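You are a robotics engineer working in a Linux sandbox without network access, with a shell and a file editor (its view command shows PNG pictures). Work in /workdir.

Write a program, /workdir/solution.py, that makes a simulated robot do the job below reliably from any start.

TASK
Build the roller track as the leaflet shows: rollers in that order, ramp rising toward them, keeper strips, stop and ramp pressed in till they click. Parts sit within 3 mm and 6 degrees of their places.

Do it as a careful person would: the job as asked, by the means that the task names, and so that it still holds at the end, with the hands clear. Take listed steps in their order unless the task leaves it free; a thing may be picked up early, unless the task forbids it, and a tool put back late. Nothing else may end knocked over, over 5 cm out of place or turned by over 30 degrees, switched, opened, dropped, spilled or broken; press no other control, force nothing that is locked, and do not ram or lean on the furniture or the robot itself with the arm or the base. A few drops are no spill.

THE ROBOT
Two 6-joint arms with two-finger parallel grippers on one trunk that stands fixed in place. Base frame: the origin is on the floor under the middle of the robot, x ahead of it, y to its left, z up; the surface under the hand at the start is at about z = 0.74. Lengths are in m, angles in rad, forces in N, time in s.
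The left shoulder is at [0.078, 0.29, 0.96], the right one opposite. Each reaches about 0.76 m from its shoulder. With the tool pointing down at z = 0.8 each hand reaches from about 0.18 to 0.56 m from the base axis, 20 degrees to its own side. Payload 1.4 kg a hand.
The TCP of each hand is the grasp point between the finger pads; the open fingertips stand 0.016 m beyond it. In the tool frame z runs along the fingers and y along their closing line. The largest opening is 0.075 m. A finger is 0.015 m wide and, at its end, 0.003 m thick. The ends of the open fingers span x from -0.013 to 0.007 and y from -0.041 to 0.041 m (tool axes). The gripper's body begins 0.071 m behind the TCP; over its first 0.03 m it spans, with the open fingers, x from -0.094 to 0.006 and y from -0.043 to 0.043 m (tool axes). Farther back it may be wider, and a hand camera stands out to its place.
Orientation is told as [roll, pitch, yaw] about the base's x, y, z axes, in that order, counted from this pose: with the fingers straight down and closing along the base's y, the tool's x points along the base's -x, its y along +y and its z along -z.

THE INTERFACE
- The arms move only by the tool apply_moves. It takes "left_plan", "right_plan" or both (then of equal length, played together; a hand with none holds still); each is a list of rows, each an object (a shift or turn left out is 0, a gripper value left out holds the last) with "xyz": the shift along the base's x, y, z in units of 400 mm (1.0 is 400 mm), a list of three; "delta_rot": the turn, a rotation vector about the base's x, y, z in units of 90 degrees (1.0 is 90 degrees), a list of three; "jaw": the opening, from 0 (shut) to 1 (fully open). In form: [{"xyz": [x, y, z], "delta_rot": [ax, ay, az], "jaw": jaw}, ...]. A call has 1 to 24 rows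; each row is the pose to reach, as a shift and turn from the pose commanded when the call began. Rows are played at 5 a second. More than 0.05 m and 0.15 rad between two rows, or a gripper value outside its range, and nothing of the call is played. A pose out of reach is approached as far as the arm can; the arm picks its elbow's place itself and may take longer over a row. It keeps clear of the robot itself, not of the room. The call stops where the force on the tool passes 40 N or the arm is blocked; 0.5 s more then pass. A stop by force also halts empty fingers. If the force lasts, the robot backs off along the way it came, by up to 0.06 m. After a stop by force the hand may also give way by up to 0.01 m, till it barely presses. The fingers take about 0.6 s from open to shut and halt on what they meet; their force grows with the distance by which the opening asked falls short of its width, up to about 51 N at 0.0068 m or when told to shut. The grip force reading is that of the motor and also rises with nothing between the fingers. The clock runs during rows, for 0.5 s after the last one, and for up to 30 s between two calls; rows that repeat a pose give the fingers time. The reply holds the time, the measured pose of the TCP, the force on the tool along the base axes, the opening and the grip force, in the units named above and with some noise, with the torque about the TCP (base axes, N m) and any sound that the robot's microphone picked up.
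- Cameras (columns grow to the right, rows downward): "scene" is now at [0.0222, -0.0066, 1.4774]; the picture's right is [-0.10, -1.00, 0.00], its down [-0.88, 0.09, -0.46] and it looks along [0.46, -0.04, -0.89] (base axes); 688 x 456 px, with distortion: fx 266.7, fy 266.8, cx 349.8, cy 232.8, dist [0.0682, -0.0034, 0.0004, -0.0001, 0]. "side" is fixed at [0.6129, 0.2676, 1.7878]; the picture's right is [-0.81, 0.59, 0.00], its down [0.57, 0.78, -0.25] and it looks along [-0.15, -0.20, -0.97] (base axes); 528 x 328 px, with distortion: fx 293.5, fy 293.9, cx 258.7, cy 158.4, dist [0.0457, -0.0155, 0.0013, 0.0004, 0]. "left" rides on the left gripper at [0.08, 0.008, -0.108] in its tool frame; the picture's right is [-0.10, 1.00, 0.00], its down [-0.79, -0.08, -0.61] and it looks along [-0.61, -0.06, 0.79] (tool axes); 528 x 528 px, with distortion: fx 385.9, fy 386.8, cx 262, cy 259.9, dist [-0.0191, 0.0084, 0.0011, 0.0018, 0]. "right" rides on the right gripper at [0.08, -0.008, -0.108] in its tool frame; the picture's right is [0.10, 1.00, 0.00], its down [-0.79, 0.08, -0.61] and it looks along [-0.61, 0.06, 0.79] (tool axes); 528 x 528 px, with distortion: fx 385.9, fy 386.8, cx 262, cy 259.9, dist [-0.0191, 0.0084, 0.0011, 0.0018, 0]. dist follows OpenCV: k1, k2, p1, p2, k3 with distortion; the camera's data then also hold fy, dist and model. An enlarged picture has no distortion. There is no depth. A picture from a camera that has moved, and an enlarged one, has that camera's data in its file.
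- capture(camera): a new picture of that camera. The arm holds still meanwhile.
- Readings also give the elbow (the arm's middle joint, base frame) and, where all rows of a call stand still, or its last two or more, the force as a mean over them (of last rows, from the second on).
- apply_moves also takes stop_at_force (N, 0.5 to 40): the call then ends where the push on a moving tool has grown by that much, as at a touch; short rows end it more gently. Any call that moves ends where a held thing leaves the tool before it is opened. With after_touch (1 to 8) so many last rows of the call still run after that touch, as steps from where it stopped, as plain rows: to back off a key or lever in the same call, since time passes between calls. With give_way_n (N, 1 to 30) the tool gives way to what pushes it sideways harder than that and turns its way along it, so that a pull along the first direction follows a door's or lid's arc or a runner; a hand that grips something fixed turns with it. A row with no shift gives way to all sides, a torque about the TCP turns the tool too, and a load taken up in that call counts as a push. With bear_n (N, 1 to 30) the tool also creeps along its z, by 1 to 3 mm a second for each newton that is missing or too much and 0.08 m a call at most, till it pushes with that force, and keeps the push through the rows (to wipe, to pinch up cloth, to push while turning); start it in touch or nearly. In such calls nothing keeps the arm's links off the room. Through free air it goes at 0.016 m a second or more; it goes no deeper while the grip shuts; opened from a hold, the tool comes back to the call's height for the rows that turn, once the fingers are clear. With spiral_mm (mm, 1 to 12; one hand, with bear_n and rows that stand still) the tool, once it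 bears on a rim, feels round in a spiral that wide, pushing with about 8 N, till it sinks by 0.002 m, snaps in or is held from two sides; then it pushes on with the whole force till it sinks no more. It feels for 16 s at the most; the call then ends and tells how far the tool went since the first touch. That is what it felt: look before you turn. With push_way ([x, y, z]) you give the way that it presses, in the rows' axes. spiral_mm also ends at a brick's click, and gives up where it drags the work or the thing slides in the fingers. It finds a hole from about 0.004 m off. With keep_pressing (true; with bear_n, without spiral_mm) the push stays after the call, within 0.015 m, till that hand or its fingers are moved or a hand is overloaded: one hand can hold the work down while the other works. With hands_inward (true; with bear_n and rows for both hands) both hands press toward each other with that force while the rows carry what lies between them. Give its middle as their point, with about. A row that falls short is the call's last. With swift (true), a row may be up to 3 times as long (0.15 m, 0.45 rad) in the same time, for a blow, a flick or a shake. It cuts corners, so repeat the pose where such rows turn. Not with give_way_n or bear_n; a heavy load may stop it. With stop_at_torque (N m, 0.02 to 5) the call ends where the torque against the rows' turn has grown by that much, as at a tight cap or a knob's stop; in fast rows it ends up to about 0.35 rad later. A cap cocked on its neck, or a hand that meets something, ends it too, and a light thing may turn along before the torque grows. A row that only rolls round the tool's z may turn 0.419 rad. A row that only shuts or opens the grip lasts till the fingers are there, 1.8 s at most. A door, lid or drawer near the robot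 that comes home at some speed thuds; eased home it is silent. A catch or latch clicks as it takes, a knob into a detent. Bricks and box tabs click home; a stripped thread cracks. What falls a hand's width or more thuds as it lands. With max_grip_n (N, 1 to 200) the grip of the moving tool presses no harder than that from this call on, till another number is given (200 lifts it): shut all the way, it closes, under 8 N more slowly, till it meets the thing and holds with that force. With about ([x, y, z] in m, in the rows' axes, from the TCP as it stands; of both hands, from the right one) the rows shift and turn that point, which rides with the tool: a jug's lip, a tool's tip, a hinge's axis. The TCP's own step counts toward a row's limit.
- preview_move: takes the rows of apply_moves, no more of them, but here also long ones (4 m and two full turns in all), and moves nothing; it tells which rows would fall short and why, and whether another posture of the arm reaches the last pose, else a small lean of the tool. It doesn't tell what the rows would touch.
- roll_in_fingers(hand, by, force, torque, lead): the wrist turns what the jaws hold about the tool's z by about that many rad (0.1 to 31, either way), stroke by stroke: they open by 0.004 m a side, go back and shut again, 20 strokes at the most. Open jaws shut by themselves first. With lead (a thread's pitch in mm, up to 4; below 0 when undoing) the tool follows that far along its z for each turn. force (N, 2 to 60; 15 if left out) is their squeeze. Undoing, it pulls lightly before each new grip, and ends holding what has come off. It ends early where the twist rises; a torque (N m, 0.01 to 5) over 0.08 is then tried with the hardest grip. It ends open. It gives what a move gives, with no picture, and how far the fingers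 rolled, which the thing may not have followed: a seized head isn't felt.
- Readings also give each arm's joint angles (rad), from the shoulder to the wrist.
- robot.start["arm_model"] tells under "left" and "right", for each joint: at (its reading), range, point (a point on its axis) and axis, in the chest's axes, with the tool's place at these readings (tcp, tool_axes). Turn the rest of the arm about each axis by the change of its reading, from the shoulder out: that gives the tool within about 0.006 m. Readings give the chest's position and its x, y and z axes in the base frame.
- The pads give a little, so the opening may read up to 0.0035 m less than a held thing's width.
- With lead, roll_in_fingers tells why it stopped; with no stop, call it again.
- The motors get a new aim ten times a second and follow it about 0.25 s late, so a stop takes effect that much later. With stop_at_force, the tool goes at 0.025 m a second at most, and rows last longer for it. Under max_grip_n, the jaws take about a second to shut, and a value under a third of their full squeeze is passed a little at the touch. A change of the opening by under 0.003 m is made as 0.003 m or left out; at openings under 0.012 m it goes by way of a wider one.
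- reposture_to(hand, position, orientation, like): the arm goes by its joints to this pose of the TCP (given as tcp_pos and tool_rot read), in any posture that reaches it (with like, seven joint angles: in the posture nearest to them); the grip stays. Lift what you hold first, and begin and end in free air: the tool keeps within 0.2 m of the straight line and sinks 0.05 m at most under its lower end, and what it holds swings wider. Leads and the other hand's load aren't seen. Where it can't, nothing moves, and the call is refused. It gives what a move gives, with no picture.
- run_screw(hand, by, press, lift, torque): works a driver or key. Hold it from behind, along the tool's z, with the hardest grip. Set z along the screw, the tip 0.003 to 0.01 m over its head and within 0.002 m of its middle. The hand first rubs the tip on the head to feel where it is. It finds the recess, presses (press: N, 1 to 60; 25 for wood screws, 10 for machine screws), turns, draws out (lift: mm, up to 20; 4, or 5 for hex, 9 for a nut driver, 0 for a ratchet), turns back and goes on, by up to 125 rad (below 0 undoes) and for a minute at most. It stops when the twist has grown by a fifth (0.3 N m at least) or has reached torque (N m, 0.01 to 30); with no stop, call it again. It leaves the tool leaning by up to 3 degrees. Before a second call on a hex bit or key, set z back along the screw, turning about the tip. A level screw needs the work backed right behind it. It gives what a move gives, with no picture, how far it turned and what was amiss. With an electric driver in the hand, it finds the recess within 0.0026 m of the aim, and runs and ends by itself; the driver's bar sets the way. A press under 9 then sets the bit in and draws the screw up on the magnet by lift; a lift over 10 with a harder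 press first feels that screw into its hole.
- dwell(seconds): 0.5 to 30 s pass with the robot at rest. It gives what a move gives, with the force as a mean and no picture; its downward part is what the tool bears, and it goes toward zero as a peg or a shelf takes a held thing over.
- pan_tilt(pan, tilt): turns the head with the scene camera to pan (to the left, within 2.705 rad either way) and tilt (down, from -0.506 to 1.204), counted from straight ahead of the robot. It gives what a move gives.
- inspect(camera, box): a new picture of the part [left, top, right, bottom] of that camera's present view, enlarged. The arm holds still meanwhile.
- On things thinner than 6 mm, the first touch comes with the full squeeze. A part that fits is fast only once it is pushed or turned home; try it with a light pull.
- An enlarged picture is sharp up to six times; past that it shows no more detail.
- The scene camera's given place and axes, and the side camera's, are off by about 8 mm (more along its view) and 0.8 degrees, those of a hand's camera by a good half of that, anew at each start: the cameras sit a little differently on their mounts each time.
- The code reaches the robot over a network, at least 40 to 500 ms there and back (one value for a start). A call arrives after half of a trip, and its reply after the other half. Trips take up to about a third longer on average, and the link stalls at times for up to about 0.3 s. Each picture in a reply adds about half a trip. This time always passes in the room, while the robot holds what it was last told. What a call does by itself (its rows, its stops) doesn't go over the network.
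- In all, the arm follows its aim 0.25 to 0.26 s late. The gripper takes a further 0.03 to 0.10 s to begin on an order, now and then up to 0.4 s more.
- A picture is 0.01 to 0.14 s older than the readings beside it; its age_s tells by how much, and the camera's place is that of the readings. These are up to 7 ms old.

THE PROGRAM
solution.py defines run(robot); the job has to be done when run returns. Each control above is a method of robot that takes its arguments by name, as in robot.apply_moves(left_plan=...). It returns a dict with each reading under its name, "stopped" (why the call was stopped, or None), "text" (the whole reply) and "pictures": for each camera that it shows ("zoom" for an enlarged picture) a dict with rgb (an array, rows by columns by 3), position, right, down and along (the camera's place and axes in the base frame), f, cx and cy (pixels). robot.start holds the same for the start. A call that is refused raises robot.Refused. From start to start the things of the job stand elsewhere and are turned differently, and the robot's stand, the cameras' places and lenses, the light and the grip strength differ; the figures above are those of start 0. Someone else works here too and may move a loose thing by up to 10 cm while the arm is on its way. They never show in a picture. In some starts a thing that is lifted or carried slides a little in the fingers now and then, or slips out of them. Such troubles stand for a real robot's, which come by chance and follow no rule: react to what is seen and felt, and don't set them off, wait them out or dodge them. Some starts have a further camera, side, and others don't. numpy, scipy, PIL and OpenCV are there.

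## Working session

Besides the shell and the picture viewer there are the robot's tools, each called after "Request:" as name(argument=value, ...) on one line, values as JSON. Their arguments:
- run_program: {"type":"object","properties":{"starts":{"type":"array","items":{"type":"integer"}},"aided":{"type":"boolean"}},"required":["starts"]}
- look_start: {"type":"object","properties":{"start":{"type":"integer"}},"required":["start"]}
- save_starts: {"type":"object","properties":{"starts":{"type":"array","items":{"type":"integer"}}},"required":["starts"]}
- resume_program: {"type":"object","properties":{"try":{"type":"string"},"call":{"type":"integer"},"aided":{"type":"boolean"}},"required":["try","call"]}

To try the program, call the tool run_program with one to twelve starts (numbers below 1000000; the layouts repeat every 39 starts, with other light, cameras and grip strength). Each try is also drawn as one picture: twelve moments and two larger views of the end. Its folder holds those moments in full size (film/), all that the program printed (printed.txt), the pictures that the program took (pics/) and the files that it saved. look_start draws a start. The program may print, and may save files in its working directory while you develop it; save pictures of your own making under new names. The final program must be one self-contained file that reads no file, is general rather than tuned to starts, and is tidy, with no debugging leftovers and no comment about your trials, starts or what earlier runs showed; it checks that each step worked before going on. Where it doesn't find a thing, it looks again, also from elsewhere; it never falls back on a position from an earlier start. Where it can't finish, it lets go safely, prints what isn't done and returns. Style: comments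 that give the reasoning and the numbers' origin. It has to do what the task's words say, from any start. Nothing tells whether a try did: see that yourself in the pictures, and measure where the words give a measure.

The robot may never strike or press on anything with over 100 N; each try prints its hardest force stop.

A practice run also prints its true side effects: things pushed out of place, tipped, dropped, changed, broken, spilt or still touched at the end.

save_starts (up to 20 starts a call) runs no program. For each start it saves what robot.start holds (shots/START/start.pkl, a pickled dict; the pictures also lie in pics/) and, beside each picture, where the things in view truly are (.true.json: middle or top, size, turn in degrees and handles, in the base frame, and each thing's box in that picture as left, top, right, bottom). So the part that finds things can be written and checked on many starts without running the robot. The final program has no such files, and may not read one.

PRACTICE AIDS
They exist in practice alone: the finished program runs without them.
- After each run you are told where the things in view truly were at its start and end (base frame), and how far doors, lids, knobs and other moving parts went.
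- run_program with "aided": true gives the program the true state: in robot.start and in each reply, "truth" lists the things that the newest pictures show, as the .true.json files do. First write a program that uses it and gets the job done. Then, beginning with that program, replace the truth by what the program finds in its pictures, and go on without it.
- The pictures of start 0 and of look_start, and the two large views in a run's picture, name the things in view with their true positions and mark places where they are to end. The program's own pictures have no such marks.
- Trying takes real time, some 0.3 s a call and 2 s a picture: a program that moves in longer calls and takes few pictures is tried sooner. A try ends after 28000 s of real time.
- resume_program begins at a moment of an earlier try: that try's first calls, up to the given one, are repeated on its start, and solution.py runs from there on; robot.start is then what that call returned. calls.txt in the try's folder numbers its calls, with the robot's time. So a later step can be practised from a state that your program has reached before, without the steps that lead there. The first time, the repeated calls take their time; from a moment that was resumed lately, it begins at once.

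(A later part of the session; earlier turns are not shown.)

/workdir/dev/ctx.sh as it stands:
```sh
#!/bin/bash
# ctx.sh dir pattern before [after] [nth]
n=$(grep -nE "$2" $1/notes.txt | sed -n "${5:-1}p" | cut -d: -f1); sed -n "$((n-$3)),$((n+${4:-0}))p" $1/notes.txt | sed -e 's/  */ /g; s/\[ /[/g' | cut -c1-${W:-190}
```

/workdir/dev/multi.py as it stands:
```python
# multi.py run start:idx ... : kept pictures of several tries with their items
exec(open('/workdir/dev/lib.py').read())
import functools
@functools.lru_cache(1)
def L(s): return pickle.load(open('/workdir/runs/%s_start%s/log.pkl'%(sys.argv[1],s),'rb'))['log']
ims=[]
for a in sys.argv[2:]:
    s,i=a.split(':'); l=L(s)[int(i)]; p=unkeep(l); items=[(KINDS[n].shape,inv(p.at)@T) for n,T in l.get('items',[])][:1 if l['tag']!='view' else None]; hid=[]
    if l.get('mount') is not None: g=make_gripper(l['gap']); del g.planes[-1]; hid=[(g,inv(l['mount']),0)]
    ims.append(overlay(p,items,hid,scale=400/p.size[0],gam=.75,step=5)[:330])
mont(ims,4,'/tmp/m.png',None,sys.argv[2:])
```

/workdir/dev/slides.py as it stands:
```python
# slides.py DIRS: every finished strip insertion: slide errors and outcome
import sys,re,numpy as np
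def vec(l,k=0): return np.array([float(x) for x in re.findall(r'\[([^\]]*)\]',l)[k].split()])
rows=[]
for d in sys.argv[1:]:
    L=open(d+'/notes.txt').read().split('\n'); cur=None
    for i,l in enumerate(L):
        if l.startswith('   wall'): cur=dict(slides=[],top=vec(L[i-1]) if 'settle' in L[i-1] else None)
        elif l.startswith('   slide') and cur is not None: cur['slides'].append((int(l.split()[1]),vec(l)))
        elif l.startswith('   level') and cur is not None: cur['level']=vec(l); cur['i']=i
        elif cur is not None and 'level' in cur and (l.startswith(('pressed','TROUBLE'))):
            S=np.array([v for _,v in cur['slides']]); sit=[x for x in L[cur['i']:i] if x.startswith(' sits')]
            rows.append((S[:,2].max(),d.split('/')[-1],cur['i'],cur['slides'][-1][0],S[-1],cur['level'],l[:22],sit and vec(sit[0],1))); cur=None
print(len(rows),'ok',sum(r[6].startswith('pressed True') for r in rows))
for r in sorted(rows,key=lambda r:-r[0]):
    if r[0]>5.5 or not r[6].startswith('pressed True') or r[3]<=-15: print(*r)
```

```bash
cd /workdir; cat dev/sum.sh; dev/sum.sh runs/045_start107 | sed -n '/step1/,$p' | cut -c1-170 | head -150
```

```text
#!/bin/bash
# sum.sh dir : compact story
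grep -E "^(TROUBLE|SEATED|pressed|CHECKPOINT|pick|drag|inserted|put away|to |Trace|[A-Za-z]*Error)|>>" $1/notes.txt | grep -v "heard: snap" | sed -e 's/ \[(\[.*//; s/keeper //; s/ lean0//; s/  */ /g; s/\[ /[/g; s/CHECKPOINT/CP/' | grep -v "^inserted 0" | cut -c1-${2:-130} | uniq -c | sed -e 's/^ *1 //'
CP step1 call 385 t 802.5
pick strip right cost 3.5 [0.6 -0.229 0.763] w13 tip[0 0 32] dir[0. 0. -1.] lean10
TROUBLE the strip doesn't go in
inserted 1 0
SEATED strip t 994
pressed True -0.1
pick strip right cost 6.1 [0.648 -0.228 0.763] w13 tip[0 0 32] dir[0. 0. -1.] lean20
inserted 1 0
SEATED strip t 1103
pressed True -0.7
pick strip left cost 9.6 [0.544 0.189 0.748] w38 tip[60 -3 19] dir[0. -1. 0.]
TROUBLE the fingers met something beside the strip
pick strip left cost 7.4 [0.316 0.13 0.745] w38 tip[-20 -3 19] dir[0. -1. 0.]
to right w13 tip[52 0 30] dir[0. 0. -1.]
inserted 1 0
SEATED strip t 1317
pressed True -0.1
pick strip left cost 10.9 [0.545 0.189 0.747] w38 tip[60 -2 19] dir[-0.26 -0.96 -0.1 ]
to right w13 tip[-52 0 30] dir[0.34 -0. -0.94]
inserted 1 3.2
TROUBLE the strip is not in its seat
drag strip left [0.521 0.053 0.764] [0.34 -0.02 -0.94] [0.038 0.092 0. ]
drag strip left [0.54 -0.101 0.763] [0.49 -0.41 -0.77] [0.071 0.071 0. ]
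drag strip right [0.517 0.058 0.763] [0.49 0.11 -0.87] [0.092 -0.038 0. ]
drag strip left [0.536 -0.102 0.768] [0.49 -0.41 -0.77] [0.071 0.071 0. ]
drag strip left [0.534 -0.102 0.77 ] [0.49 -0.41 -0.77] [0.071 0.071 0. ]
drag strip right [0.542 -0.11 0.77 ] [0.34 -0.02 -0.94] [0.027 0.065 0. ]
drag strip right [0.518 0.062 0.764] [0.39 0.31 -0.87] [0.071 -0.071 0. ]
      3 drag strip right [0.517 0.058 0.763] [0.49 0.11 -0.87] [0.092 -0.038 0. ]
drag strip left [0.52 0.06 0.764] [0.34 -0.01 -0.94] [0.038 0.092 0. ]
drag strip left [0.534 -0.1 0.771] [0.49 -0.41 -0.77] [0.071 0.071 0. ]
drag strip left [0.519 0.068 0.763] [0.44 -0.23 -0.87] [0.092 -0.038 0. ]
drag strip left [0.51 0.057 0.764] [0.21 -0.27 -0.94] [0.065 0.027 0. ]
drag strip right [0.524 -0.118 0.795] [0.24 0.25 -0.94] [0.023 -0.01 0. ]
drag strip right [0.534 -0.117 0.771] [0.24 0.25 -0.94] [0.027 0.065 0. ]
drag strip right [0.534 -0.112 0.771] [0.23 0.25 -0.94] [-0. 0.1 0. ]
drag strip left [0.51 0.074 0.769] [0.34 -0.01 -0.94] [0.071 0.071 0. ]
drag strip right [0.534 -0.092 0.764] [0.34 -0.01 -0.94] [0.049 0.049 0. ]
drag strip left [0.506 0.077 0.764] [0.31 -0.15 -0.94] [0.07 0. 0. ]
drag strip left [0.508 0.079 0.763] [0. 0. -1.] [-0. 0.1 0. ]
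     28 TROUBLE no hand reaches the strip
```

```bash
cd /workdir && for s in 112 85 79 101 87 90 114; do echo == $s; grep -E '^(TROUBLE|INJECT)' runs/045_start$s/notes.txt | cut -c1-140; done; python3 dev/slides.py runs/045_start* | tail -70
```

```text
== 112
TROUBLE the keeper strip doesn't click
== 85
TROUBLE no way on for the keeper strip
TROUBLE the channel is not where it was
TROUBLE the keeper strip doesn't click
== 79
TROUBLE stopped in row 6 (right hand): the held thing left the tool; the commanded pose is now the measured one
== 101
TROUBLE no way on for the keeper strip
TROUBLE the pictures of the keeper strip disagree
== 87
TROUBLE the fingers met something beside the keeper strip
TROUBLE the keeper strip doesn't go in
TROUBLE the keeper strip doesn't go in
== 90
TROUBLE the keeper strip doesn't go in
TROUBLE the keeper strip doesn't go in
TROUBLE the keeper strip doesn't go in
TROUBLE the keeper strip doesn't go in
== 114
TROUBLE the keeper strip doesn't go in
42 ok 39
8.6 045_start112 597 -11 [6.1 1.3 8.6] [3.4 1.4 9.3] pressed False 4.0 [([0 [ 2.4 -0.2 -0.7  0.1 -1.1 -0. ]
7.7 045_start107 538 -3 [ 8.3 -1.5  7.7] [ 4.6  0.5 10.7] TROUBLE the keeper str [-0.1 -3.6  0.7 -0.6  0.2  0.2]
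7.2 045_start79 372 -7 [5.6 0.4 7.2] [3.8 1.4 6.7] pressed True 0.2 [([0. [ 0.7 -0.3  0.5  0.1 -0.2  0.3]
7.0 045_start85 560 -3 [ 6.6 -1.6  7. ] [ 3.4 -0.6  9.5] TROUBLE the channel is [-2.3  1.9  1.7 -1.2  1.8 -0.1]
6.8 045_start87 511 -7 [5.  0.8 4.3] [3.9 1.8 5.1] pressed True -0.8 [([0 [-0.7 -0.4  1.7 -1.  -0.3 -0. ]
6.6 045_start85 659 -7 [6.  2.5 3.2] [5.  1.6 4.9] pressed True -0.1 [([0 [-0.1  0.7  1.6  1.2 -0.   0. ]
5.7 045_start114 596 -3 [ 4.7 -1.2  5.5] [ 4.9 -0.8  9.5] pressed True -0.3 [([0 [-0.6 -1.   1.3 -0.3  0.6  0.2]
5.6 045_start113 458 -7 [5.5 0.6 5. ] [4.5 1.7 4. ] pressed True -0.2 [([0 [ 1.3 -0.2  0.7  0.1 -0.9  0. ]
```

```bash
cd /workdir && dev/ctx.sh runs/045_start107 "is not in its seat" 75 6 | cut -c1-170
```

```text
 #96 sits call 612
SEATED keeper strip t 1317 [([0.477, -0.257, 0.763], -83.0, 0)] [([0.492, -0.151, 0.756], -83.0, 0)]
press keeper strip right 0.0 [0. 0. -1.]
 settle right 0 [0. -0.3 -1.7] 0.20
 channel 0.72 [-1.8 0.6 -0.1 -0.5 -0.1 0.1]
 settle right 1 [-0.5 -0.7 0.3] 0.03
 touch [-0.4 1.7 -0.1] [0.9 -1. 6.3]
 press 11 [-0.4 1.4 -1.6] [-0.8 -1.1 12.4]
 press 18 [-0.2 1.2 -2.4] [0.7 0.6 21.1]
 >> 622 apply_moves heard: snap
 press 24 [-1.9 0.9 -4.9] [0.1 -0.9 28.5]
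pressed True -0.1 [([0.477, -0.257, 0.762], -83.0, 0)]
pick keeper strip left cost 10.9 [0.545 0.189 0.747] w38 tip[60 -2 19] dir[-0.26 -0.96 -0.1 ] lean0
 settle left 0 [0.4 0.4 0.1] 0.08
 loose keeper strip [0.81 0.44 0.81 0.52] 0.81 [-0.2 0.7 0. ] [0.8 -0.5 -0.6] up 15.1
 #97 loose call 631
 settle left 1 [0.8 -0.1 0.2] 0.06
 down [-0.7 0.1 1.4] [-1.7 0.7 7.2] open 46
 gap 36.3 of 38.0 force 54
 held 0.74 gap 36.3 [-0.3 0.1 -0.1 0.1 0.1 -0.6]
 #98 held call 638
next air cost 8.6 [0.395 0.002 0.842]
to right w13 tip[-52 0 30] dir[0.34 -0. -0.94] lean0
 settle left 0 [2.9 -3. 7. ] 1.61
 held 0.58 gap 36.3 [-0.7 -0.3 2. 0.4 -0.3 0. ]
 #99 held call 643
 settle right 0 [0.7 -1.4 0.3] 0.17
 held 0.60 gap 36.3 [-0. 0. 0. 0. 0. 0.]
 #100 held call 648
 offered 0.70 [-3.4 3.7 0.4 0.5 -0.5 -0.8]
 #101 offered call 649
 settle right 0 [-0.1 0.6 0. ] 0.13
 in [0.8 0.6 0.1]
 gap 12.1 of 13.2 force 54
 held 0.65 gap 12.1 [0.1 0.1 -0. -0.4 -0.2 -0. ]
 #102 held call 659
next goal cost 1.1 [0.516 -0.039 0.748]
 settle right 1 [-0.3 0.7 0.3] 0.11
 held 0.36 gap 12.1 [0.3 -0.1 -0.7 0.1 0.1 0.2]
 #103 held call 664
 channel 0.68 [-1.3 -1.4 0.4 0.4 -0. 0.2]
 settle right 1 [0.6 0.5 1.4] 0.08
 wall [1. 3. 7.] [0.7 0.5 0.1]
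 low [1. 3. 16.] [0.7 0.5 0.1]
 settle right 1 [1.5 -0.7 2.9] 0.29
 held 0.34 gap 12.1 [-0.2 0. -0. 0.3 -0.2 -0. ]
 #104 held call 671
 channel 0.70 [0. 0.1 0.4 0.3 -0. -0.1]
 settle right 1 [0.7 0.2 -1.4] 0.22
 wall [1.3 1.7 7. ] [0.8 0.3 -0.6]
 low [1.3 1.7 16. ] [0.8 0.3 -0.6]
 settle right 0 [-0.2 0.3 1.2] 0.18
 held 0.41 gap 12.1 [0.1 -0.1 -0.4 -0.1 -0. 0. ]
 #105 held call 677
 channel 0.68 [-0. 0.2 0.6 0.3 -0. -0. ]
 settle right 0 [0.7 -0.7 -0.1] 0.16
 wall [1.2 1.9 5.7] [1.3 0.9 -0.1]
 low [1.2 1.9 14.7] [1.3 0.9 -0.1]
 settle right 0 [-0.8 -0.1 -0.4] 0.16
 held 0.38 gap 12.1 [0.2 -0. -0.4 0.1 0. -0. ]
 #106 held call 682
 channel 0.68 [-0.1 -0.2 0.3 0.4 -0. 0. ]
 settle right 0 [1.5 0.3 2.1] 0.37
 wall [-0.4 -1. -1.7] [0.6 -0.5 2.1]
 low [-0.3 -0.3 6.8] [0.8 0.7 6.5]
 slide 5 [1.9 -1.4 6.5] [-5.2 -1. 3.9]
 slide 1 [5.1 -1.4 7.5] [0.1 1.8 3.8]
 slide -3 [8.3 -1.5 7.7] [-1.8 1.8 3.8]
 level [4.6 0.5 10.7] [-0.4 -1. 7.3]
inserted 1 3.2
 channel 0.60 [0.1 -0.1 0.2 0.2 0.2 0. ]
 sits keeper strip [0.44 -0.24] [-0.1 -3.6 0.7 -0.6 0.2 0.2]
 #107 sits call 694
 loose keeper strip [0.49 -0.49 0.46 0.49] 0.49 [1.6 -1.3 0.5] [4.3 -3.9 -0.1] up 87.9
 #108 loose call 694
TROUBLE the keeper strip is not in its seat
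 channel again [0.76 0.76 0.55 0.52] [0.7 0.4 0. -0. -0. 0. ]
 review [('blu*', 0.77), ('red*', 0.73), ('red*', 0.65), ('whi*', 0.81), ('whi*', 0.77), ('whi*', 0.73), ('whi*', 0.72), ('whi*', 0.66), ('kee*', 0.84), ('kee*', 0.72), (
 #109 view call 707
 drag depth 0 15 6.4
drag keeper strip left [0.521 0.053 0.764] [0.34 -0.02 -0.94] [0.038 0.092 0. ]
 settle left 1 [-0.1 -0.1 -0.8] 0.23
```

```bash
cd /workdir && cat src/62_grasps.py src/65_plan.py
```

```text
# ---------------------------------------------------------------- ways to hold a part

X, Y = np.eye(3)[:2]
LOOSE = 20.0  # the added cost of a hold in which a part tends to twist; it only serves to shift that part


def tool_on(point, closing, approach, tilt=0, depth=0):
    """A tool pose whose fingers lie over a point and end `depth` beyond it (mm), tilted about the closing line."""
    approach = rot(closing * tilt * DEG) @ approach
    return pose(np.c_[np.cross(closing, approach), closing, approach], (point + depth * approach) * MM - TIP * approach)


def grasp(held, width, cost, at=None, span=None):
    """held: the tool's pose in the part's frame, with the part flat to the pads and `width` mm wide.
    A grasp from askew begins `at` another pose, where the part spans more. cost: how poor a hold it is."""
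    return held, width * MM, cost, held if at is None else at, (span or width) * MM


def fits_hand(kind, held, width):
    """Whether the part keeps off the palm, and touches the fingers only where they are to take it."""
    P = apply(inv(held), kind.skin[::4])
    beside = np.c_[P[:, 0], np.abs(P[:, 1]) - width / 2, P[:, 2]]
    return PALM.gap(P[::2]).min() > 0.006 and ONE_FINGER.gap(beside[beside[:, 1] > MM]).min(initial=1.0) > 0


class Grasps:
    """A table of grasps, each also with the hand turned half round, and on each of the part's twins."""

    def __init__(self, kind, rows):
        table = [(twin @ held @ flip, width, cost, twin @ at @ flip, span)
                 for held, width, cost, at, span in rows for flip in EITHER_WAY
                 if fits_hand(kind, held @ flip, width) for twin in kind.twins]
        keys = np.round([np.r_[row[3][:3].ravel(), row[1]] for row in table], 5) + 0.0
        table = [table[i] for i in np.unique(keys, axis=0, return_index=True)[1]]
        self.held, self.width, self.cost, self.at, self.span = [np.array(column) for column in zip(*table)]
        self.square = np.abs(self.at - self.held).max((1, 2)) < 0.03
        if kind is CARTON_STOP:  # the camera can't tell how it has swung if it sees it from straight above or below
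            self.cost += 3 * (np.abs(unit((self.held @ MOUNTS["left"])[:, :3, 3] - kind.middle)[:, 2]) > 0.93)


def roller_grasps():
    """By its end faces, above the hubs. That centres it in the one direction in which it fits tightly."""
    for above, cost in ((9.5, 0), (11.5, 0.6)):
        yield grasp(tool_on(above * UP, Y, -UP), 40, cost)


def fallen_roller_grasps():
    """Across the drum. One that stands on end is taken aslant, so that the hand can lay it flat."""
    for tilt in range(-60, 61, 20):
        for along in (0, 10, -10):
            yield grasp(tool_on(along * Y, X, -UP, tilt, 3), 36.2, abs(along) / 10)


def standing_strip_grasps():
    """Across the head, at the places that come to lie between two rollers."""
    for x in (0, 52, -52):
        for tilt in range(-30, 31, 10):
            for depth, lean in ((8.5, 0), (6, 0), (6, 10), (6, 20)):
                point, R = np.array([x, 0, 38 - depth]), rot_x(lean * DEG)
                cost = (tilt / 30) ** 2 + abs(x) / 100 + (8.5 - depth) / 3 + lean / 4
                yield grasp(tool_on(point, Y, -UP, tilt), 13.2, cost, tool_on(point, R @ Y, R @ -UP, tilt), 13.2 + lean / 8)


def lying_strip_grasps():
    """From the head's top to the web's edge, or to the step under the head.

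    Many strips lie beyond the reach of an upright hand. Fingertips that end at different heights
    lean the hand; and a tilted hand that comes from askew turns the strip toward the robot.
    """
    ways = [(0, web, head, (web + 2) / 2 * (web > -2) + (head + 1) / 4 * (head > -1))
            for web, head in ((-3, -3), (-1.5, -1.5), (-1.2, -5), (0.3, -5), (-1.2, 1.5), (0.3, 0.3))]
    ways += [(30, 3, 3 - 8 * np.tan(lean * DEG), 4 + lean / 10 + LOOSE * (lean > 25)) for lean in (15, 25, 33, 40)]
    for x in range(-80, 81, 20):
        for tilt in (0, -15, 15, -30, 30, 45, -45):
            for z, low, top, cost in ways:
                # A tilted fingertip ends in a corner, 6 mm from its middle.
                tip = np.array([x, (low + top) / 2 + 6 * np.sin(abs(tilt) * DEG), (38 + z) / 2])
                closing = unit([0, top - low, 38 - z])
                axes = np.array([closing, np.cross(closing, -X)])
                for askew in (0, 15, 28)[:3 if abs(tilt) >= 30 and top > 0 and z == 0 else 1]:
                    R = rot_y(-askew * np.sign(tilt) * DEG)
                    more = (tilt / 30) ** 2 + (x / 70) ** 2 + askew / 3 + LOOSE * (askew > 0)
                    yield grasp(tool_on(tip, *axes, tilt), 38 - z, cost + more, tool_on(tip, *axes @ R.T, tilt),
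                                (38 - z) / np.cos(askew * DEG) + 24 * np.tan(askew * DEG))


def stop_grasps():
    for tilt in range(0, 181, 15):
        for z in (50, 60):
            yield grasp(tool_on(z * UP, Y, -UP, tilt, 7), 50, 0.3 + (z - 50) / 30)
        if tilt >= 90:
            yield grasp(tool_on(12 * UP, Y, -UP, tilt, 7), 43.2, 0.8)
    for tilt in range(0, 91, 15):
        yield grasp(tool_on(56 * UP, X, -UP, tilt, 7), 20.8, 0)


def ramp_grasps():
    for tilt in range(-180, 180, 15):
        for point, cost in (((0, 0, 18), 0), ((-3, 0, 29), 0.4), ((0, 0, 10), 0.4)):
            yield grasp(tool_on(np.array(point), Y, -UP, tilt, 6), 43.2, cost)
        for z, cost in ((18, 0), (26, 0.4)):
            yield grasp(tool_on(z * UP, X, -UP, tilt, 5), 29.2, cost)
    # By as much as stands out of its pocket, in case it has to come out again.
    yield grasp(tool_on(30 * UP, X, -UP, 0, 5), 29.2, 3)
    yield grasp(tool_on(np.array([-6, 0, 36]), Y, -UP, 0, 4), 43.2, 4)


GRASPS = {kind.shape: Grasps(kind, rows) for kind, rows in (
    (ROLLERS["white"], roller_grasps()), (KEEPER, [*standing_strip_grasps(), *lying_strip_grasps()]),
    (CARTON_STOP, stop_grasps()), (ENTRY_RAMP, ramp_grasps()))}
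ACROSS_DRUM = Grasps(ROLLERS["white"], fallen_roller_grasps())


class Fitting:
    """How a part goes into its seat, by heights over that seat (mm). rim: where it can first catch;
    drop: where it is let go; deep: from here on it finds its way alone; top: where it is pressed."""

    def __init__(self, rim, drop, deep, top=0.0):
        self.rim, self.drop, self.deep, self.top = np.array([rim, drop, deep, top]) * MM


def slanted(seat, back, beside, high, lean=2, slant=5, skew=0):
    """Where a strip is on its way in, in the channel's frame: that far off its seat, and turned that much from it
    (mm, degrees). It leans out a little, so that it meets the wall with its lower edge."""
    along, out = np.sign(seat[:2, 3])
    R = rot_z(along * out * skew * DEG) @ rot_y(-along * slant * DEG) @ rot_x(-out * lean * DEG)
    return pose(R, seat[:3, 3] + np.array([along * back, out * (beside + 100 * skew * DEG), high]) * MM)


# The lower end passes the wall's top 4 mm outside of it, and lies against it before it meets the lip.
WAY_IN = (10, 8.5, 51, 0), (10, -2.5, 20, 2), (10, -2.5, 11, 2)
FITS = {ROLLER: Fitting(14, 0, 2.5), STRIP: Fitting(29, 5, 9, 39), STOP: Fitting(29, 4, 12, 71), RAMP: Fitting(29, 10, 14, 40.5)}


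# ---------------------------------------------------------------- planning

NEVER = 1000.0
TIP_COSTS = np.array([NEVER, 8, 3, 1.2, 0.5, 0.1, 0])  # by the number of MARGINS kept
BODY_COSTS = np.array([NEVER, NEVER, 8, 4, 1.5, 0.4, 0])
SPARE = 0.008  # the fingers open this much wider than the part
STAND_OFF = 0.09  # from this far back a hand comes to take a part from the other
HAND_HULL = make_gripper(FULL_GAP).hull


def carried(T, P):
    """The points P (n, 3), or a set for each pose, moved by each of the poses T."""
    return P @ T[:, :3, :3].transpose(0, 2, 1) + T[:, None, :3, 3]


def reach_costs(arm, T, gap):
    leeway = arm.leeway(T, np.minimum(gap, FULL_GAP))
    slant = np.arccos(np.clip(-T[..., 2, 2], -1, 1))
    costs = np.where(leeway > 0.06, 3 * np.clip(1 - leeway / 0.3, 0, 1) ** 2 + slant ** 2, NEVER)
    for bad in arm.shunned:
        costs += 3 * (np.linalg.norm((T - bad) * [0.08, 0.08, 0.08, 1], axis=(-2, -1)) < 0.03)
    return costs


def over_mat(T, width):
    """Which of the tool poses keep the hand off the mat."""
    fingers = ONE_FINGER.hull + np.multiply.outer(width / 2, Y)[:, None]
    P = np.concatenate([fingers, fingers * [1, -1, 1], np.broadcast_to(PALM.hull, (len(T),) + PALM.hull.shape)], 1)
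    return (carried(T, P)[..., 2] + np.where(P[..., 2] > -0.012, 1.5, -5) * MM).min(1) > TABLE


def hand_costs(arm, terrain, T, width, spare=SPARE):
    """What it costs the arm to stand at the poses T and to open and shut there."""
    costs = reach_costs(arm, T, width + spare) + NEVER * ~over_mat(T, width + spare)
    tip = np.tile(FINGER_POINTS[:, 2] > -0.012, 2)
    for step in ("body", "open", "shut"):
        i = np.flatnonzero(costs < NEVER)
        room = terrain.room(carried(T[i], BODY_POINTS if step == "body" else finger_points(width[i] + spare * (step == "open"))))
        cost = BODY_COSTS[room] if step == "body" else np.where(tip, TIP_COSTS[room], BODY_COSTS[room]) / 2
        costs[i] += cost.max(1, initial=0) + NEVER * (cost >= NEVER / 2).any(1)
    return costs


FIELD_LOW, FIELD_STEP = np.array([-0.125, -0.09, -0.23]), 0.003


@cache
def hand_field(gap_mm):
    """Distances from a hand, in a grid round it."""
    free = np.ones((88, 61, 93), bool)
    free[tuple(np.round((make_gripper(gap_mm * MM).skin(0.003) - FIELD_LOW) / FIELD_STEP).astype(int).T)] = False
    return (distance_transform_edt(free) * FIELD_STEP).astype(np.float32)


@cache
def taking_hands(shape):
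    """The grasps by which a part can be taken from the other hand, and for each the points of the
    taking hand and of its way in."""
    g = GRASPS[shape]
    takers = np.flatnonzero(g.square & (g.width < 0.02 if shape is STRIP else True))
    P = np.concatenate([finger_points(g.width[takers] + k * SPARE)[:, k::9] for k in (0, 2)], 1)
    P = np.concatenate([P, P[:, P[0, :, 2] > 0] - 0.03 * UP, np.broadcast_to(BODY_POINTS[::4], (len(P),) + BODY_POINTS[::4].shape)], 1)
    return takers, carried(g.at[takers], P).astype(np.float32)


@cache
def meeting_costs(shape, held, width):
    """What each of those grasps costs while the first hand holds the part. held: that tool pose, flattened."""
    field, back = hand_field(round((width + SPARE) / MM)), inv(np.reshape(held, (4, 4)))
    takers, points = taking_hands(shape)
    at = points @ (back[:3, :3].T / FIELD_STEP).astype(np.float32)
    at = (at + ((back[:3, 3] - FIELD_LOW) / FIELD_STEP + 0.5).astype(np.float32)).astype(np.int32)
    room = field.ravel()[np.ravel_multi_index(np.moveaxis(at, -1, 0), field.shape, mode="clip")].min(1)
    # The robot refuses to move once the middle of one camera is within about 45 mm of the other hand.
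    T = back @ GRASPS[shape].at[takers]
    cameras = T[:, :3, :3] @ CAMERA + T[:, :3, 3], np.einsum("ni,nij->nj", CAMERA - T[:, :3, 3], T[:, :3, :3])
    room = np.minimum(room, np.minimum(*map(PALM.gap, cameras)) - 0.048)
    return np.where(room > 0.008, 2 * np.clip(1 - room / 0.025, 0, 1), NEVER)


def meeting_places(kind, nearest):
    """Poses in which one hand can offer a part to the other, well above the mat, from that x on."""
    tips = [(pitch, roll) for pitch in (0, -22, 22) for roll in (-45, 45, -20, 20, -70, 70)] + [(0, 0)]
    for x, yaws in ((max(0.32, nearest), (0, 25, -25, 70, -70)), (max(0.39, nearest + 0.02), (0, 45, -45, 90))):
        for yaw in yaws:
            for pitch, roll in tips:
                for spin in range(0, 360, 180 if kind is KEEPER else 90):
                    R = rot_z(yaw * DEG) @ rot_y(pitch * DEG) @ rot_x(roll * DEG) @ rot_z(spin * DEG)
                    yield pose(R, [x, 0, TABLE + 0.12 + 0.07 * abs(np.sin(pitch * DEG))] - R @ kind.middle)


def fingertips_on(arm, spot, leans=(0, 20, 30, 40, 48, -20, -35, -48)):
    """Tool poses that put the lowest corner of the shut fingertips on the spot, or their flat ends if upright."""
    away, tips = heading(spot - arm.shoulder[:3, 3]), ONE_FINGER.hull[ONE_FINGER.hull[:, 2] > 0]
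    tips = np.vstack([tips, tips * [1, -1, 1]])
    turns = [rot_z(away + side * DEG) @ rot_y(-lean * DEG) @ rot_z(spin * DEG) @ DOWN
             for lean in leans for side in (0, 25, -25, 60, -60)[:5 if lean else 1] for spin in range(0, 360, 30)]
    return np.array([pose(R, spot - R @ tips[tips @ R[2] < (tips @ R[2]).min() + 0.5 * MM].mean(0)) for R in turns])


def trailed(kind, T, spot, pull):
    """The poses through which a part at T goes when pulled at a spot. A strip's far end follows like a trailer."""
    poses = []
    tail = apply(T, [-0.095 * np.sign((spot - T[:3, 3]) @ T[:3, 0]), 0, 0.013])
    for step in np.linspace(0, 1, 7)[1:]:
        there = spot + step * pull
        turn = wrap(heading(tail - there) - heading(tail - spot)) if kind is KEEPER else 0.0
        poses.append(shift(*there) @ pose(rot_z(turn)) @ shift(*-spot) @ T)
    return np.array(poses)


class Dragging:
    """Plans how to pull a part, with the shut fingertips pressed on it, to where a hand can take it."""

    PULLS = [length * rot_z(a)[0] for length in (0.025, 0.045, 0.07, 0.1) for a in np.arange(16) * np.pi / 8]

    def __init__(self, bench, part, seat):
        self.bench, self.part, self.seat, self.grasps = bench, part, seat, GRASPS[part.shape]
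        self.rest, g = bench.terrain(part), self.grasps
        # The grasps that keep clear of the mat do so wherever the part is pulled.
        usable = np.flatnonzero(over_mat(part.T @ g.at, g.span + SPARE))
        self.usable = usable[np.argsort(g.cost[usable])][::1 + len(usable) // 400]
        self.good = self.usable[g.cost[self.usable] < g.cost[self.usable].min(initial=NEVER) + 4]
        held_fast = part.lies_at(bench.channel.T @ seat) or part.kind.round and any(map(part.lies_at, cradles(bench.fixtures)))
        self.cost, self.way = (NEVER, None) if held_fast or not len(usable) else self.best()

    def spots(self, T):
        """Where the part can be pressed on: a strip near its ends, the others in the middle."""
        kind, top = self.part.kind, raise_to(np.zeros(GRID, np.float32), self.part.shape, T)
        spots = apply(T, [(-0.085, 0, 0.013), (0.085, 0, 0.013)] if kind is KEEPER else [kind.middle])
        return np.c_[spots[:, :2], top[cell(spots)]]

    def pulls(self, T, spot):
        """The pulls that run into nothing, each with the pose after it. The part may come off what it lies on."""
        skin = self.part.kind.skin[::4]
        rubbing, on_mat = (self.rest.room(apply(T, skin)) < 3).sum(), self.bench.mat[cell(apply(T, skin))].mean()
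        for pull in self.PULLS:
            poses = trailed(self.part.kind, T, spot, pull)
            P = carried(poses, skin)
            if (self.rest.room(P) < 3).sum(1).max() <= rubbing and self.bench.mat[cell(P[-1])].mean() >= min(on_mat, 0.9):
                yield pull, poses[-1]

    def lack(self, T):
        """How far the good grasps are from being within reach; it shows the way when one pull isn't enough."""
        return min(np.maximum(0.25 - arm.leeway(T @ self.grasps.at[self.good], self.grasps.span[self.good]), 0).min() for arm in self.bench.arms)

    def taking_cost(self, T):
        g, i = self.grasps, self.usable
        return min((g.cost[i] + hand_costs(arm, self.rest, T @ g.at[i], g.span[i])).min() for arm in self.bench.arms)

    def hands(self, spot):
        """For each arm that can put its fingertips on the spot: its best tool poses, and their costs."""
        for arm in self.bench.arms:
            tools = fingertips_on(arm, spot)
            costs = self.hand_costs(arm, tools)
            best = np.argsort(costs)[:min(24, (costs < NEVER).sum())]
            if len(best):
                yield arm, tools[best], costs[best]

    def hand_costs(self, arm, tools):
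        return hand_costs(arm, self.rest, shift(0, 0, 0.004) @ tools, np.zeros(len(tools)), 0)

    def ways(self, T):
        """All that a hand can do with the part at T: its cost, and arm, tool pose, pull and the part's pose after it."""
        for spot in self.spots(T):
            hands = list(self.hands(spot))
            for pull, end in self.pulls(T, spot) if hands else ():
                costs = [(own + self.hand_costs(arm, shift(*pull) @ tools), arm, tools) for arm, tools, own in hands]
                cost, arm, tools = min(costs, key=lambda c: c[0].min())
                # Going back to where it has lain before leads nowhere.
                again = any(far < 0.015 and turn < 5 * DEG for far, turn in (apart(end, was) for was in self.part.trail))
                if cost.min() < NEVER:
                    yield 2 + 0.4 * cost.min() + 10 * norm(pull) + 20 * again, (arm, tools[cost.argmin()], pull, end)

    def best(self):
        """The cost of the pulls, four at most, that end with the part easiest to take; and the first of them."""
        starts, best = [(0.0, self.part.T, None)], (NEVER, None)
        for depth in range(4):
            ends = [(spent + cost, way[3], first or way) for spent, T, first in starts for cost, way in self.ways(T)]
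            ends.sort(key=lambda end: end[0] + 30 * self.lack(end[1]))
            for spent, T, first in ends[:20] + ends[20::1 + len(ends) // 25]:
                best = min(best, (spent + self.taking_cost(T), first), key=lambda b: b[0])
            note(" drag depth", depth, len(ends), "%.1f" % best[0])
            if best[0] < 14 + 8 * depth:
                break
            starts = []
            for end in ends:
                if len(starts) < 5 and all(np.dot(apart(end[1], other[1]), (1, 0.1)) > 0.04 + 0.02 * depth for other in starts):
                    starts.append(end)
        return best


def goal_costs(arm, terrain, T, width):
    """From an upright hand the camera sees best whether a part lies over its place."""
    return hand_costs(arm, terrain, T, width, SPARE / 2) + 8 * (1 + T[:, 2, 2])


def rough_costs(bench, kind, parts, seats):
    """What it costs to bring each of the parts to each of the seats, with no other part in the way."""
    g, terrain = GRASPS[kind.shape], bench.terrain(*bench.parts)
    goals = [bench.channel.T @ moved(seat, FITS[kind.shape].drop * UP) for seat in seats]
    takes = np.array([[hand_costs(arm, terrain, p.T @ g.at, g.span) + g.cost + 1 for arm in bench.arms] for p in parts])
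    puts = np.array([[np.min([goal_costs(arm, terrain, T @ twin @ g.held, g.width) for twin in kind.twins], axis=0)
                      for arm in bench.arms] for T in goals])
    straight = (takes[:, None] + puts).min((2, 3))
    passed = (takes.min(2)[:, None] + puts.min(2)[:, ::-1]).min(2) + (NEVER if kind.round else 8)
    there = [[p.lies_at(bench.channel.T @ seat) for seat in seats] for p in parts]
    return np.where(there, 0.0, np.minimum(np.minimum(straight, passed), 30.0))


class Plan:
    """The cheapest ways to get a part to one of its goals: straight, by setting it down and taking
    it anew, or from hand to hand. A stop on the way is (what, the part's pose there, cost)."""

    def __init__(self, bench, part, seat):
        self.bench, self.arms, self.part, self.seat = bench, bench.arms, part, seat
        self.grasps, self.terrain = GRASPS[part.shape], bench.terrain(part)
        goal = bench.channel.T @ moved(seat, FITS[part.shape].drop * UP)
        self.stops = [("goal", goal @ twin, 0.0) for twin in part.kind.twins]
        self.takers = self.onward = None
        # From a strip's goal to where its way in begins.
        self.backward = bench.channel.T @ slanted(seat, *WAY_IN[0]) @ shift(*-seat[:3, 3]) @ inv(bench.channel.T)

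    def widen(self):
        """Takes in the stops on the way, for up to two changes of grip."""
        g, kind = self.grasps, self.part.kind
        self.stops += [("rest", T, 5.0) for T in self.bench.resting_places(self.part, self.terrain)]
        if not kind.round:
            self.stops += [("air", T, 5.0) for T in meeting_places(kind, self.bench.inland[0, 0])]
        self.takers = i = taking_hands(self.part.shape)[0]
        # For each arm, stop and taking grasp: the cost from there on.
        self.onward = np.full((2, len(self.stops), len(i)), NEVER)
        there = [self.stop_costs(k, g.held[i], g.width[i]) for k in (0, 1)]
        for _ in range(2):
            self.onward = np.array([c + g.cost[i] + self.to_go(k, g.held[i], g.width[i], c).min(0) for k, c in enumerate(there)])

    def stop_costs(self, k, held, widths):
        """What it costs arm k to stand at each stop, with each of these grasps."""
        arm, rows = self.arms[k], []
        for what, T, cost in self.stops:
            tools = T @ held
            if what == "air":
                wrist = carried(tools, -WRIST_TO_TCP[None])[:, 0] - apply(T, self.part.kind.middle)
                low = carried(tools, HAND_HULL)[..., 2].min(1) < TABLE + 0.07
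                costs = reach_costs(arm, tools, widths + 3 * SPARE) + NEVER * (low | (wrist[:, 1] * SIDE[arm.hand] < 0.02))
                i = np.flatnonzero(costs < NEVER)
                costs[i] += NEVER * (arm.leeway(tools[i] @ shift(0, 0, -STAND_OFF), widths[i] + 3 * SPARE) < 0)
                rows.append(cost / 2 + costs)
            elif what == "rest":
                rows.append(cost / 2 + hand_costs(arm, self.terrain, tools, widths, SPARE / 2))
            else:
                leeway = arm.leeway(self.backward @ tools, widths) if self.part.kind is KEEPER else 1.0
                rows.append(goal_costs(arm, self.terrain, tools, widths) + np.interp(leeway, (-0.3, 0.03, 0.25), (40, 2, 0)))
        return np.array(rows)

    def to_go(self, k, held, widths, there=None):
        """For each stop and each of these grasps of arm k, the cost of all that remains if that stop is next."""
        total = self.stop_costs(k, held, widths) if there is None else there.copy()
        if self.stops[-1][0] == "air":
            meet = np.array([meeting_costs(self.part.shape, tuple(T.ravel()), w) for T, w in zip(held, widths)])
        for s, (what, _, _) in enumerate(self.stops):
            if what == "rest":
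                total[s] += self.onward[:, s].min()
            elif what == "air":
                good = self.onward[1 - k, s] < NEVER
                total[s] += (meet[:, good] + self.onward[1 - k, s, good]).min(1, initial=NEVER)
        return total

    def first_step(self):
        """From where the part lies: the cost of the whole way, the arm that takes it, and the grasp."""
        g, best = self.grasps, (NEVER, None, None)
        for k, arm in enumerate(self.arms):
            costs = hand_costs(arm, self.terrain, self.part.T @ g.at, g.span) + g.cost + NEVER * (g.cost >= LOOSE)
            i = np.argsort(costs)[:min((costs < NEVER).sum(), 250)]
            if len(i):
                costs = costs[i] + self.to_go(k, g.held[i], g.width[i]).min(0)
                best = min(best, (costs.min(), arm, i[costs.argmin()]), key=lambda b: b[0])
        if best[0] > 6 and self.onward is None:  # a stop on the way costs that much at least
            self.widen()
            return self.first_step()
        return best

    def next_stop(self, arm):
        """For the part as the arm now holds it: what comes next (None: nothing will do), the part's pose
        there, and the other hand's grasp."""
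        # Fingers that hold a roller too deep land on the walls, and it drops the last bit.
        k, held = self.arms.index(arm), inv(arm.grip) @ shift(0, 0, -0.003 * self.part.kind.round)
        total = self.to_go(k, held[None], np.array([arm.width]))[:, 0]
        if total.min() > 8 and self.onward is None:
            self.widen()
            return self.next_stop(arm)
        what, T, _ = self.stops[total.argmin()]
        note("next", what, "cost %.1f" % total.min(), np.round(T[:3, 3], 3))
        if total.min() >= NEVER or what != "air":
            return what if total.min() < NEVER else None, T, None
        costs = meeting_costs(self.part.shape, tuple(held.ravel()), arm.width) + self.onward[1 - k, total.argmin()]
        return what, T, self.takers[costs.argmin()]


class Detour(Plan):
    """For a part that lies so that no grasp leads on to its seat: any grasp will do to get it to the free mat."""

    def first_step(self):
        g = self.grasps = ACROSS_DRUM if self.part.kind.round else self.grasps
        costs = np.array([hand_costs(arm, self.terrain, self.part.T @ g.at, g.span) + g.cost for arm in self.arms])
        k, i = np.unravel_index(costs.argmin(), costs.shape)
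        return costs[k, i], self.arms[k] if costs[k, i] < NEVER else None, i

    def next_stop(self, arm):
        return None, None, None
```

```bash
cd /workdir && python3 dev/multi.py 045 107:102 107:103 107:104 107:106 107:107 107:108 107:110 107:109; python3 - <<'E'
import pickle
L=pickle.load(open('/workdir/runs/045_start107/log.pkl','rb'))['log']
for i in (103,106,107,110,113):
    l=L[i]; print(i,l['tag'],[(t['centre'],t['yaw'],t['tilt']) for t in l['truth'] or [] if 'strip' in t['name'] or 'channel' in t['name']])
E
```

```text
103 held [([0.492, -0.151, 0.756], -83.0, 0), ([0.477, -0.257, 0.762], -83.0, 0), ([0.509, -0.047, 0.806], 97.0, 1), ([0.451, -0.051, 0.762], -83.0, 0), ([0.533, -0.25, 0.762], -83.0, 0)]
106 held [([0.492, -0.151, 0.756], -83.0, 0), ([0.477, -0.257, 0.762], -83.0, 0), ([0.508, -0.045, 0.806], 97.0, 1), ([0.451, -0.051, 0.762], -83.0, 0), ([0.533, -0.25, 0.762], -83.0, 0)]
107 sits [([0.492, -0.15, 0.756], -83.0, 0), ([0.477, -0.257, 0.762], -83.0, 0), ([0.513, -0.035, 0.759], 97.0, 12), ([0.451, -0.051, 0.762], -83.0, 0), ([0.533, -0.25, 0.762], -83.0, 0)]
110 loose [([0.492, -0.15, 0.756], -83.0, 0), ([0.477, -0.257, 0.762], -83.0, 0), ([0.521, -0.033, 0.752], 97.0, 55), ([0.451, -0.051, 0.762], -83.0, 0), ([0.533, -0.25, 0.762], -83.0, 0)]
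113 loose [([0.492, -0.15, 0.756], -83.0, 0), ([0.477, -0.257, 0.762], -83.0, 0), ([0.521, -0.028, 0.752], 97.0, 55), ([0.451, -0.051, 0.762], -83.0, 0), ([0.533, -0.25, 0.762], -83.0, 0)]
```

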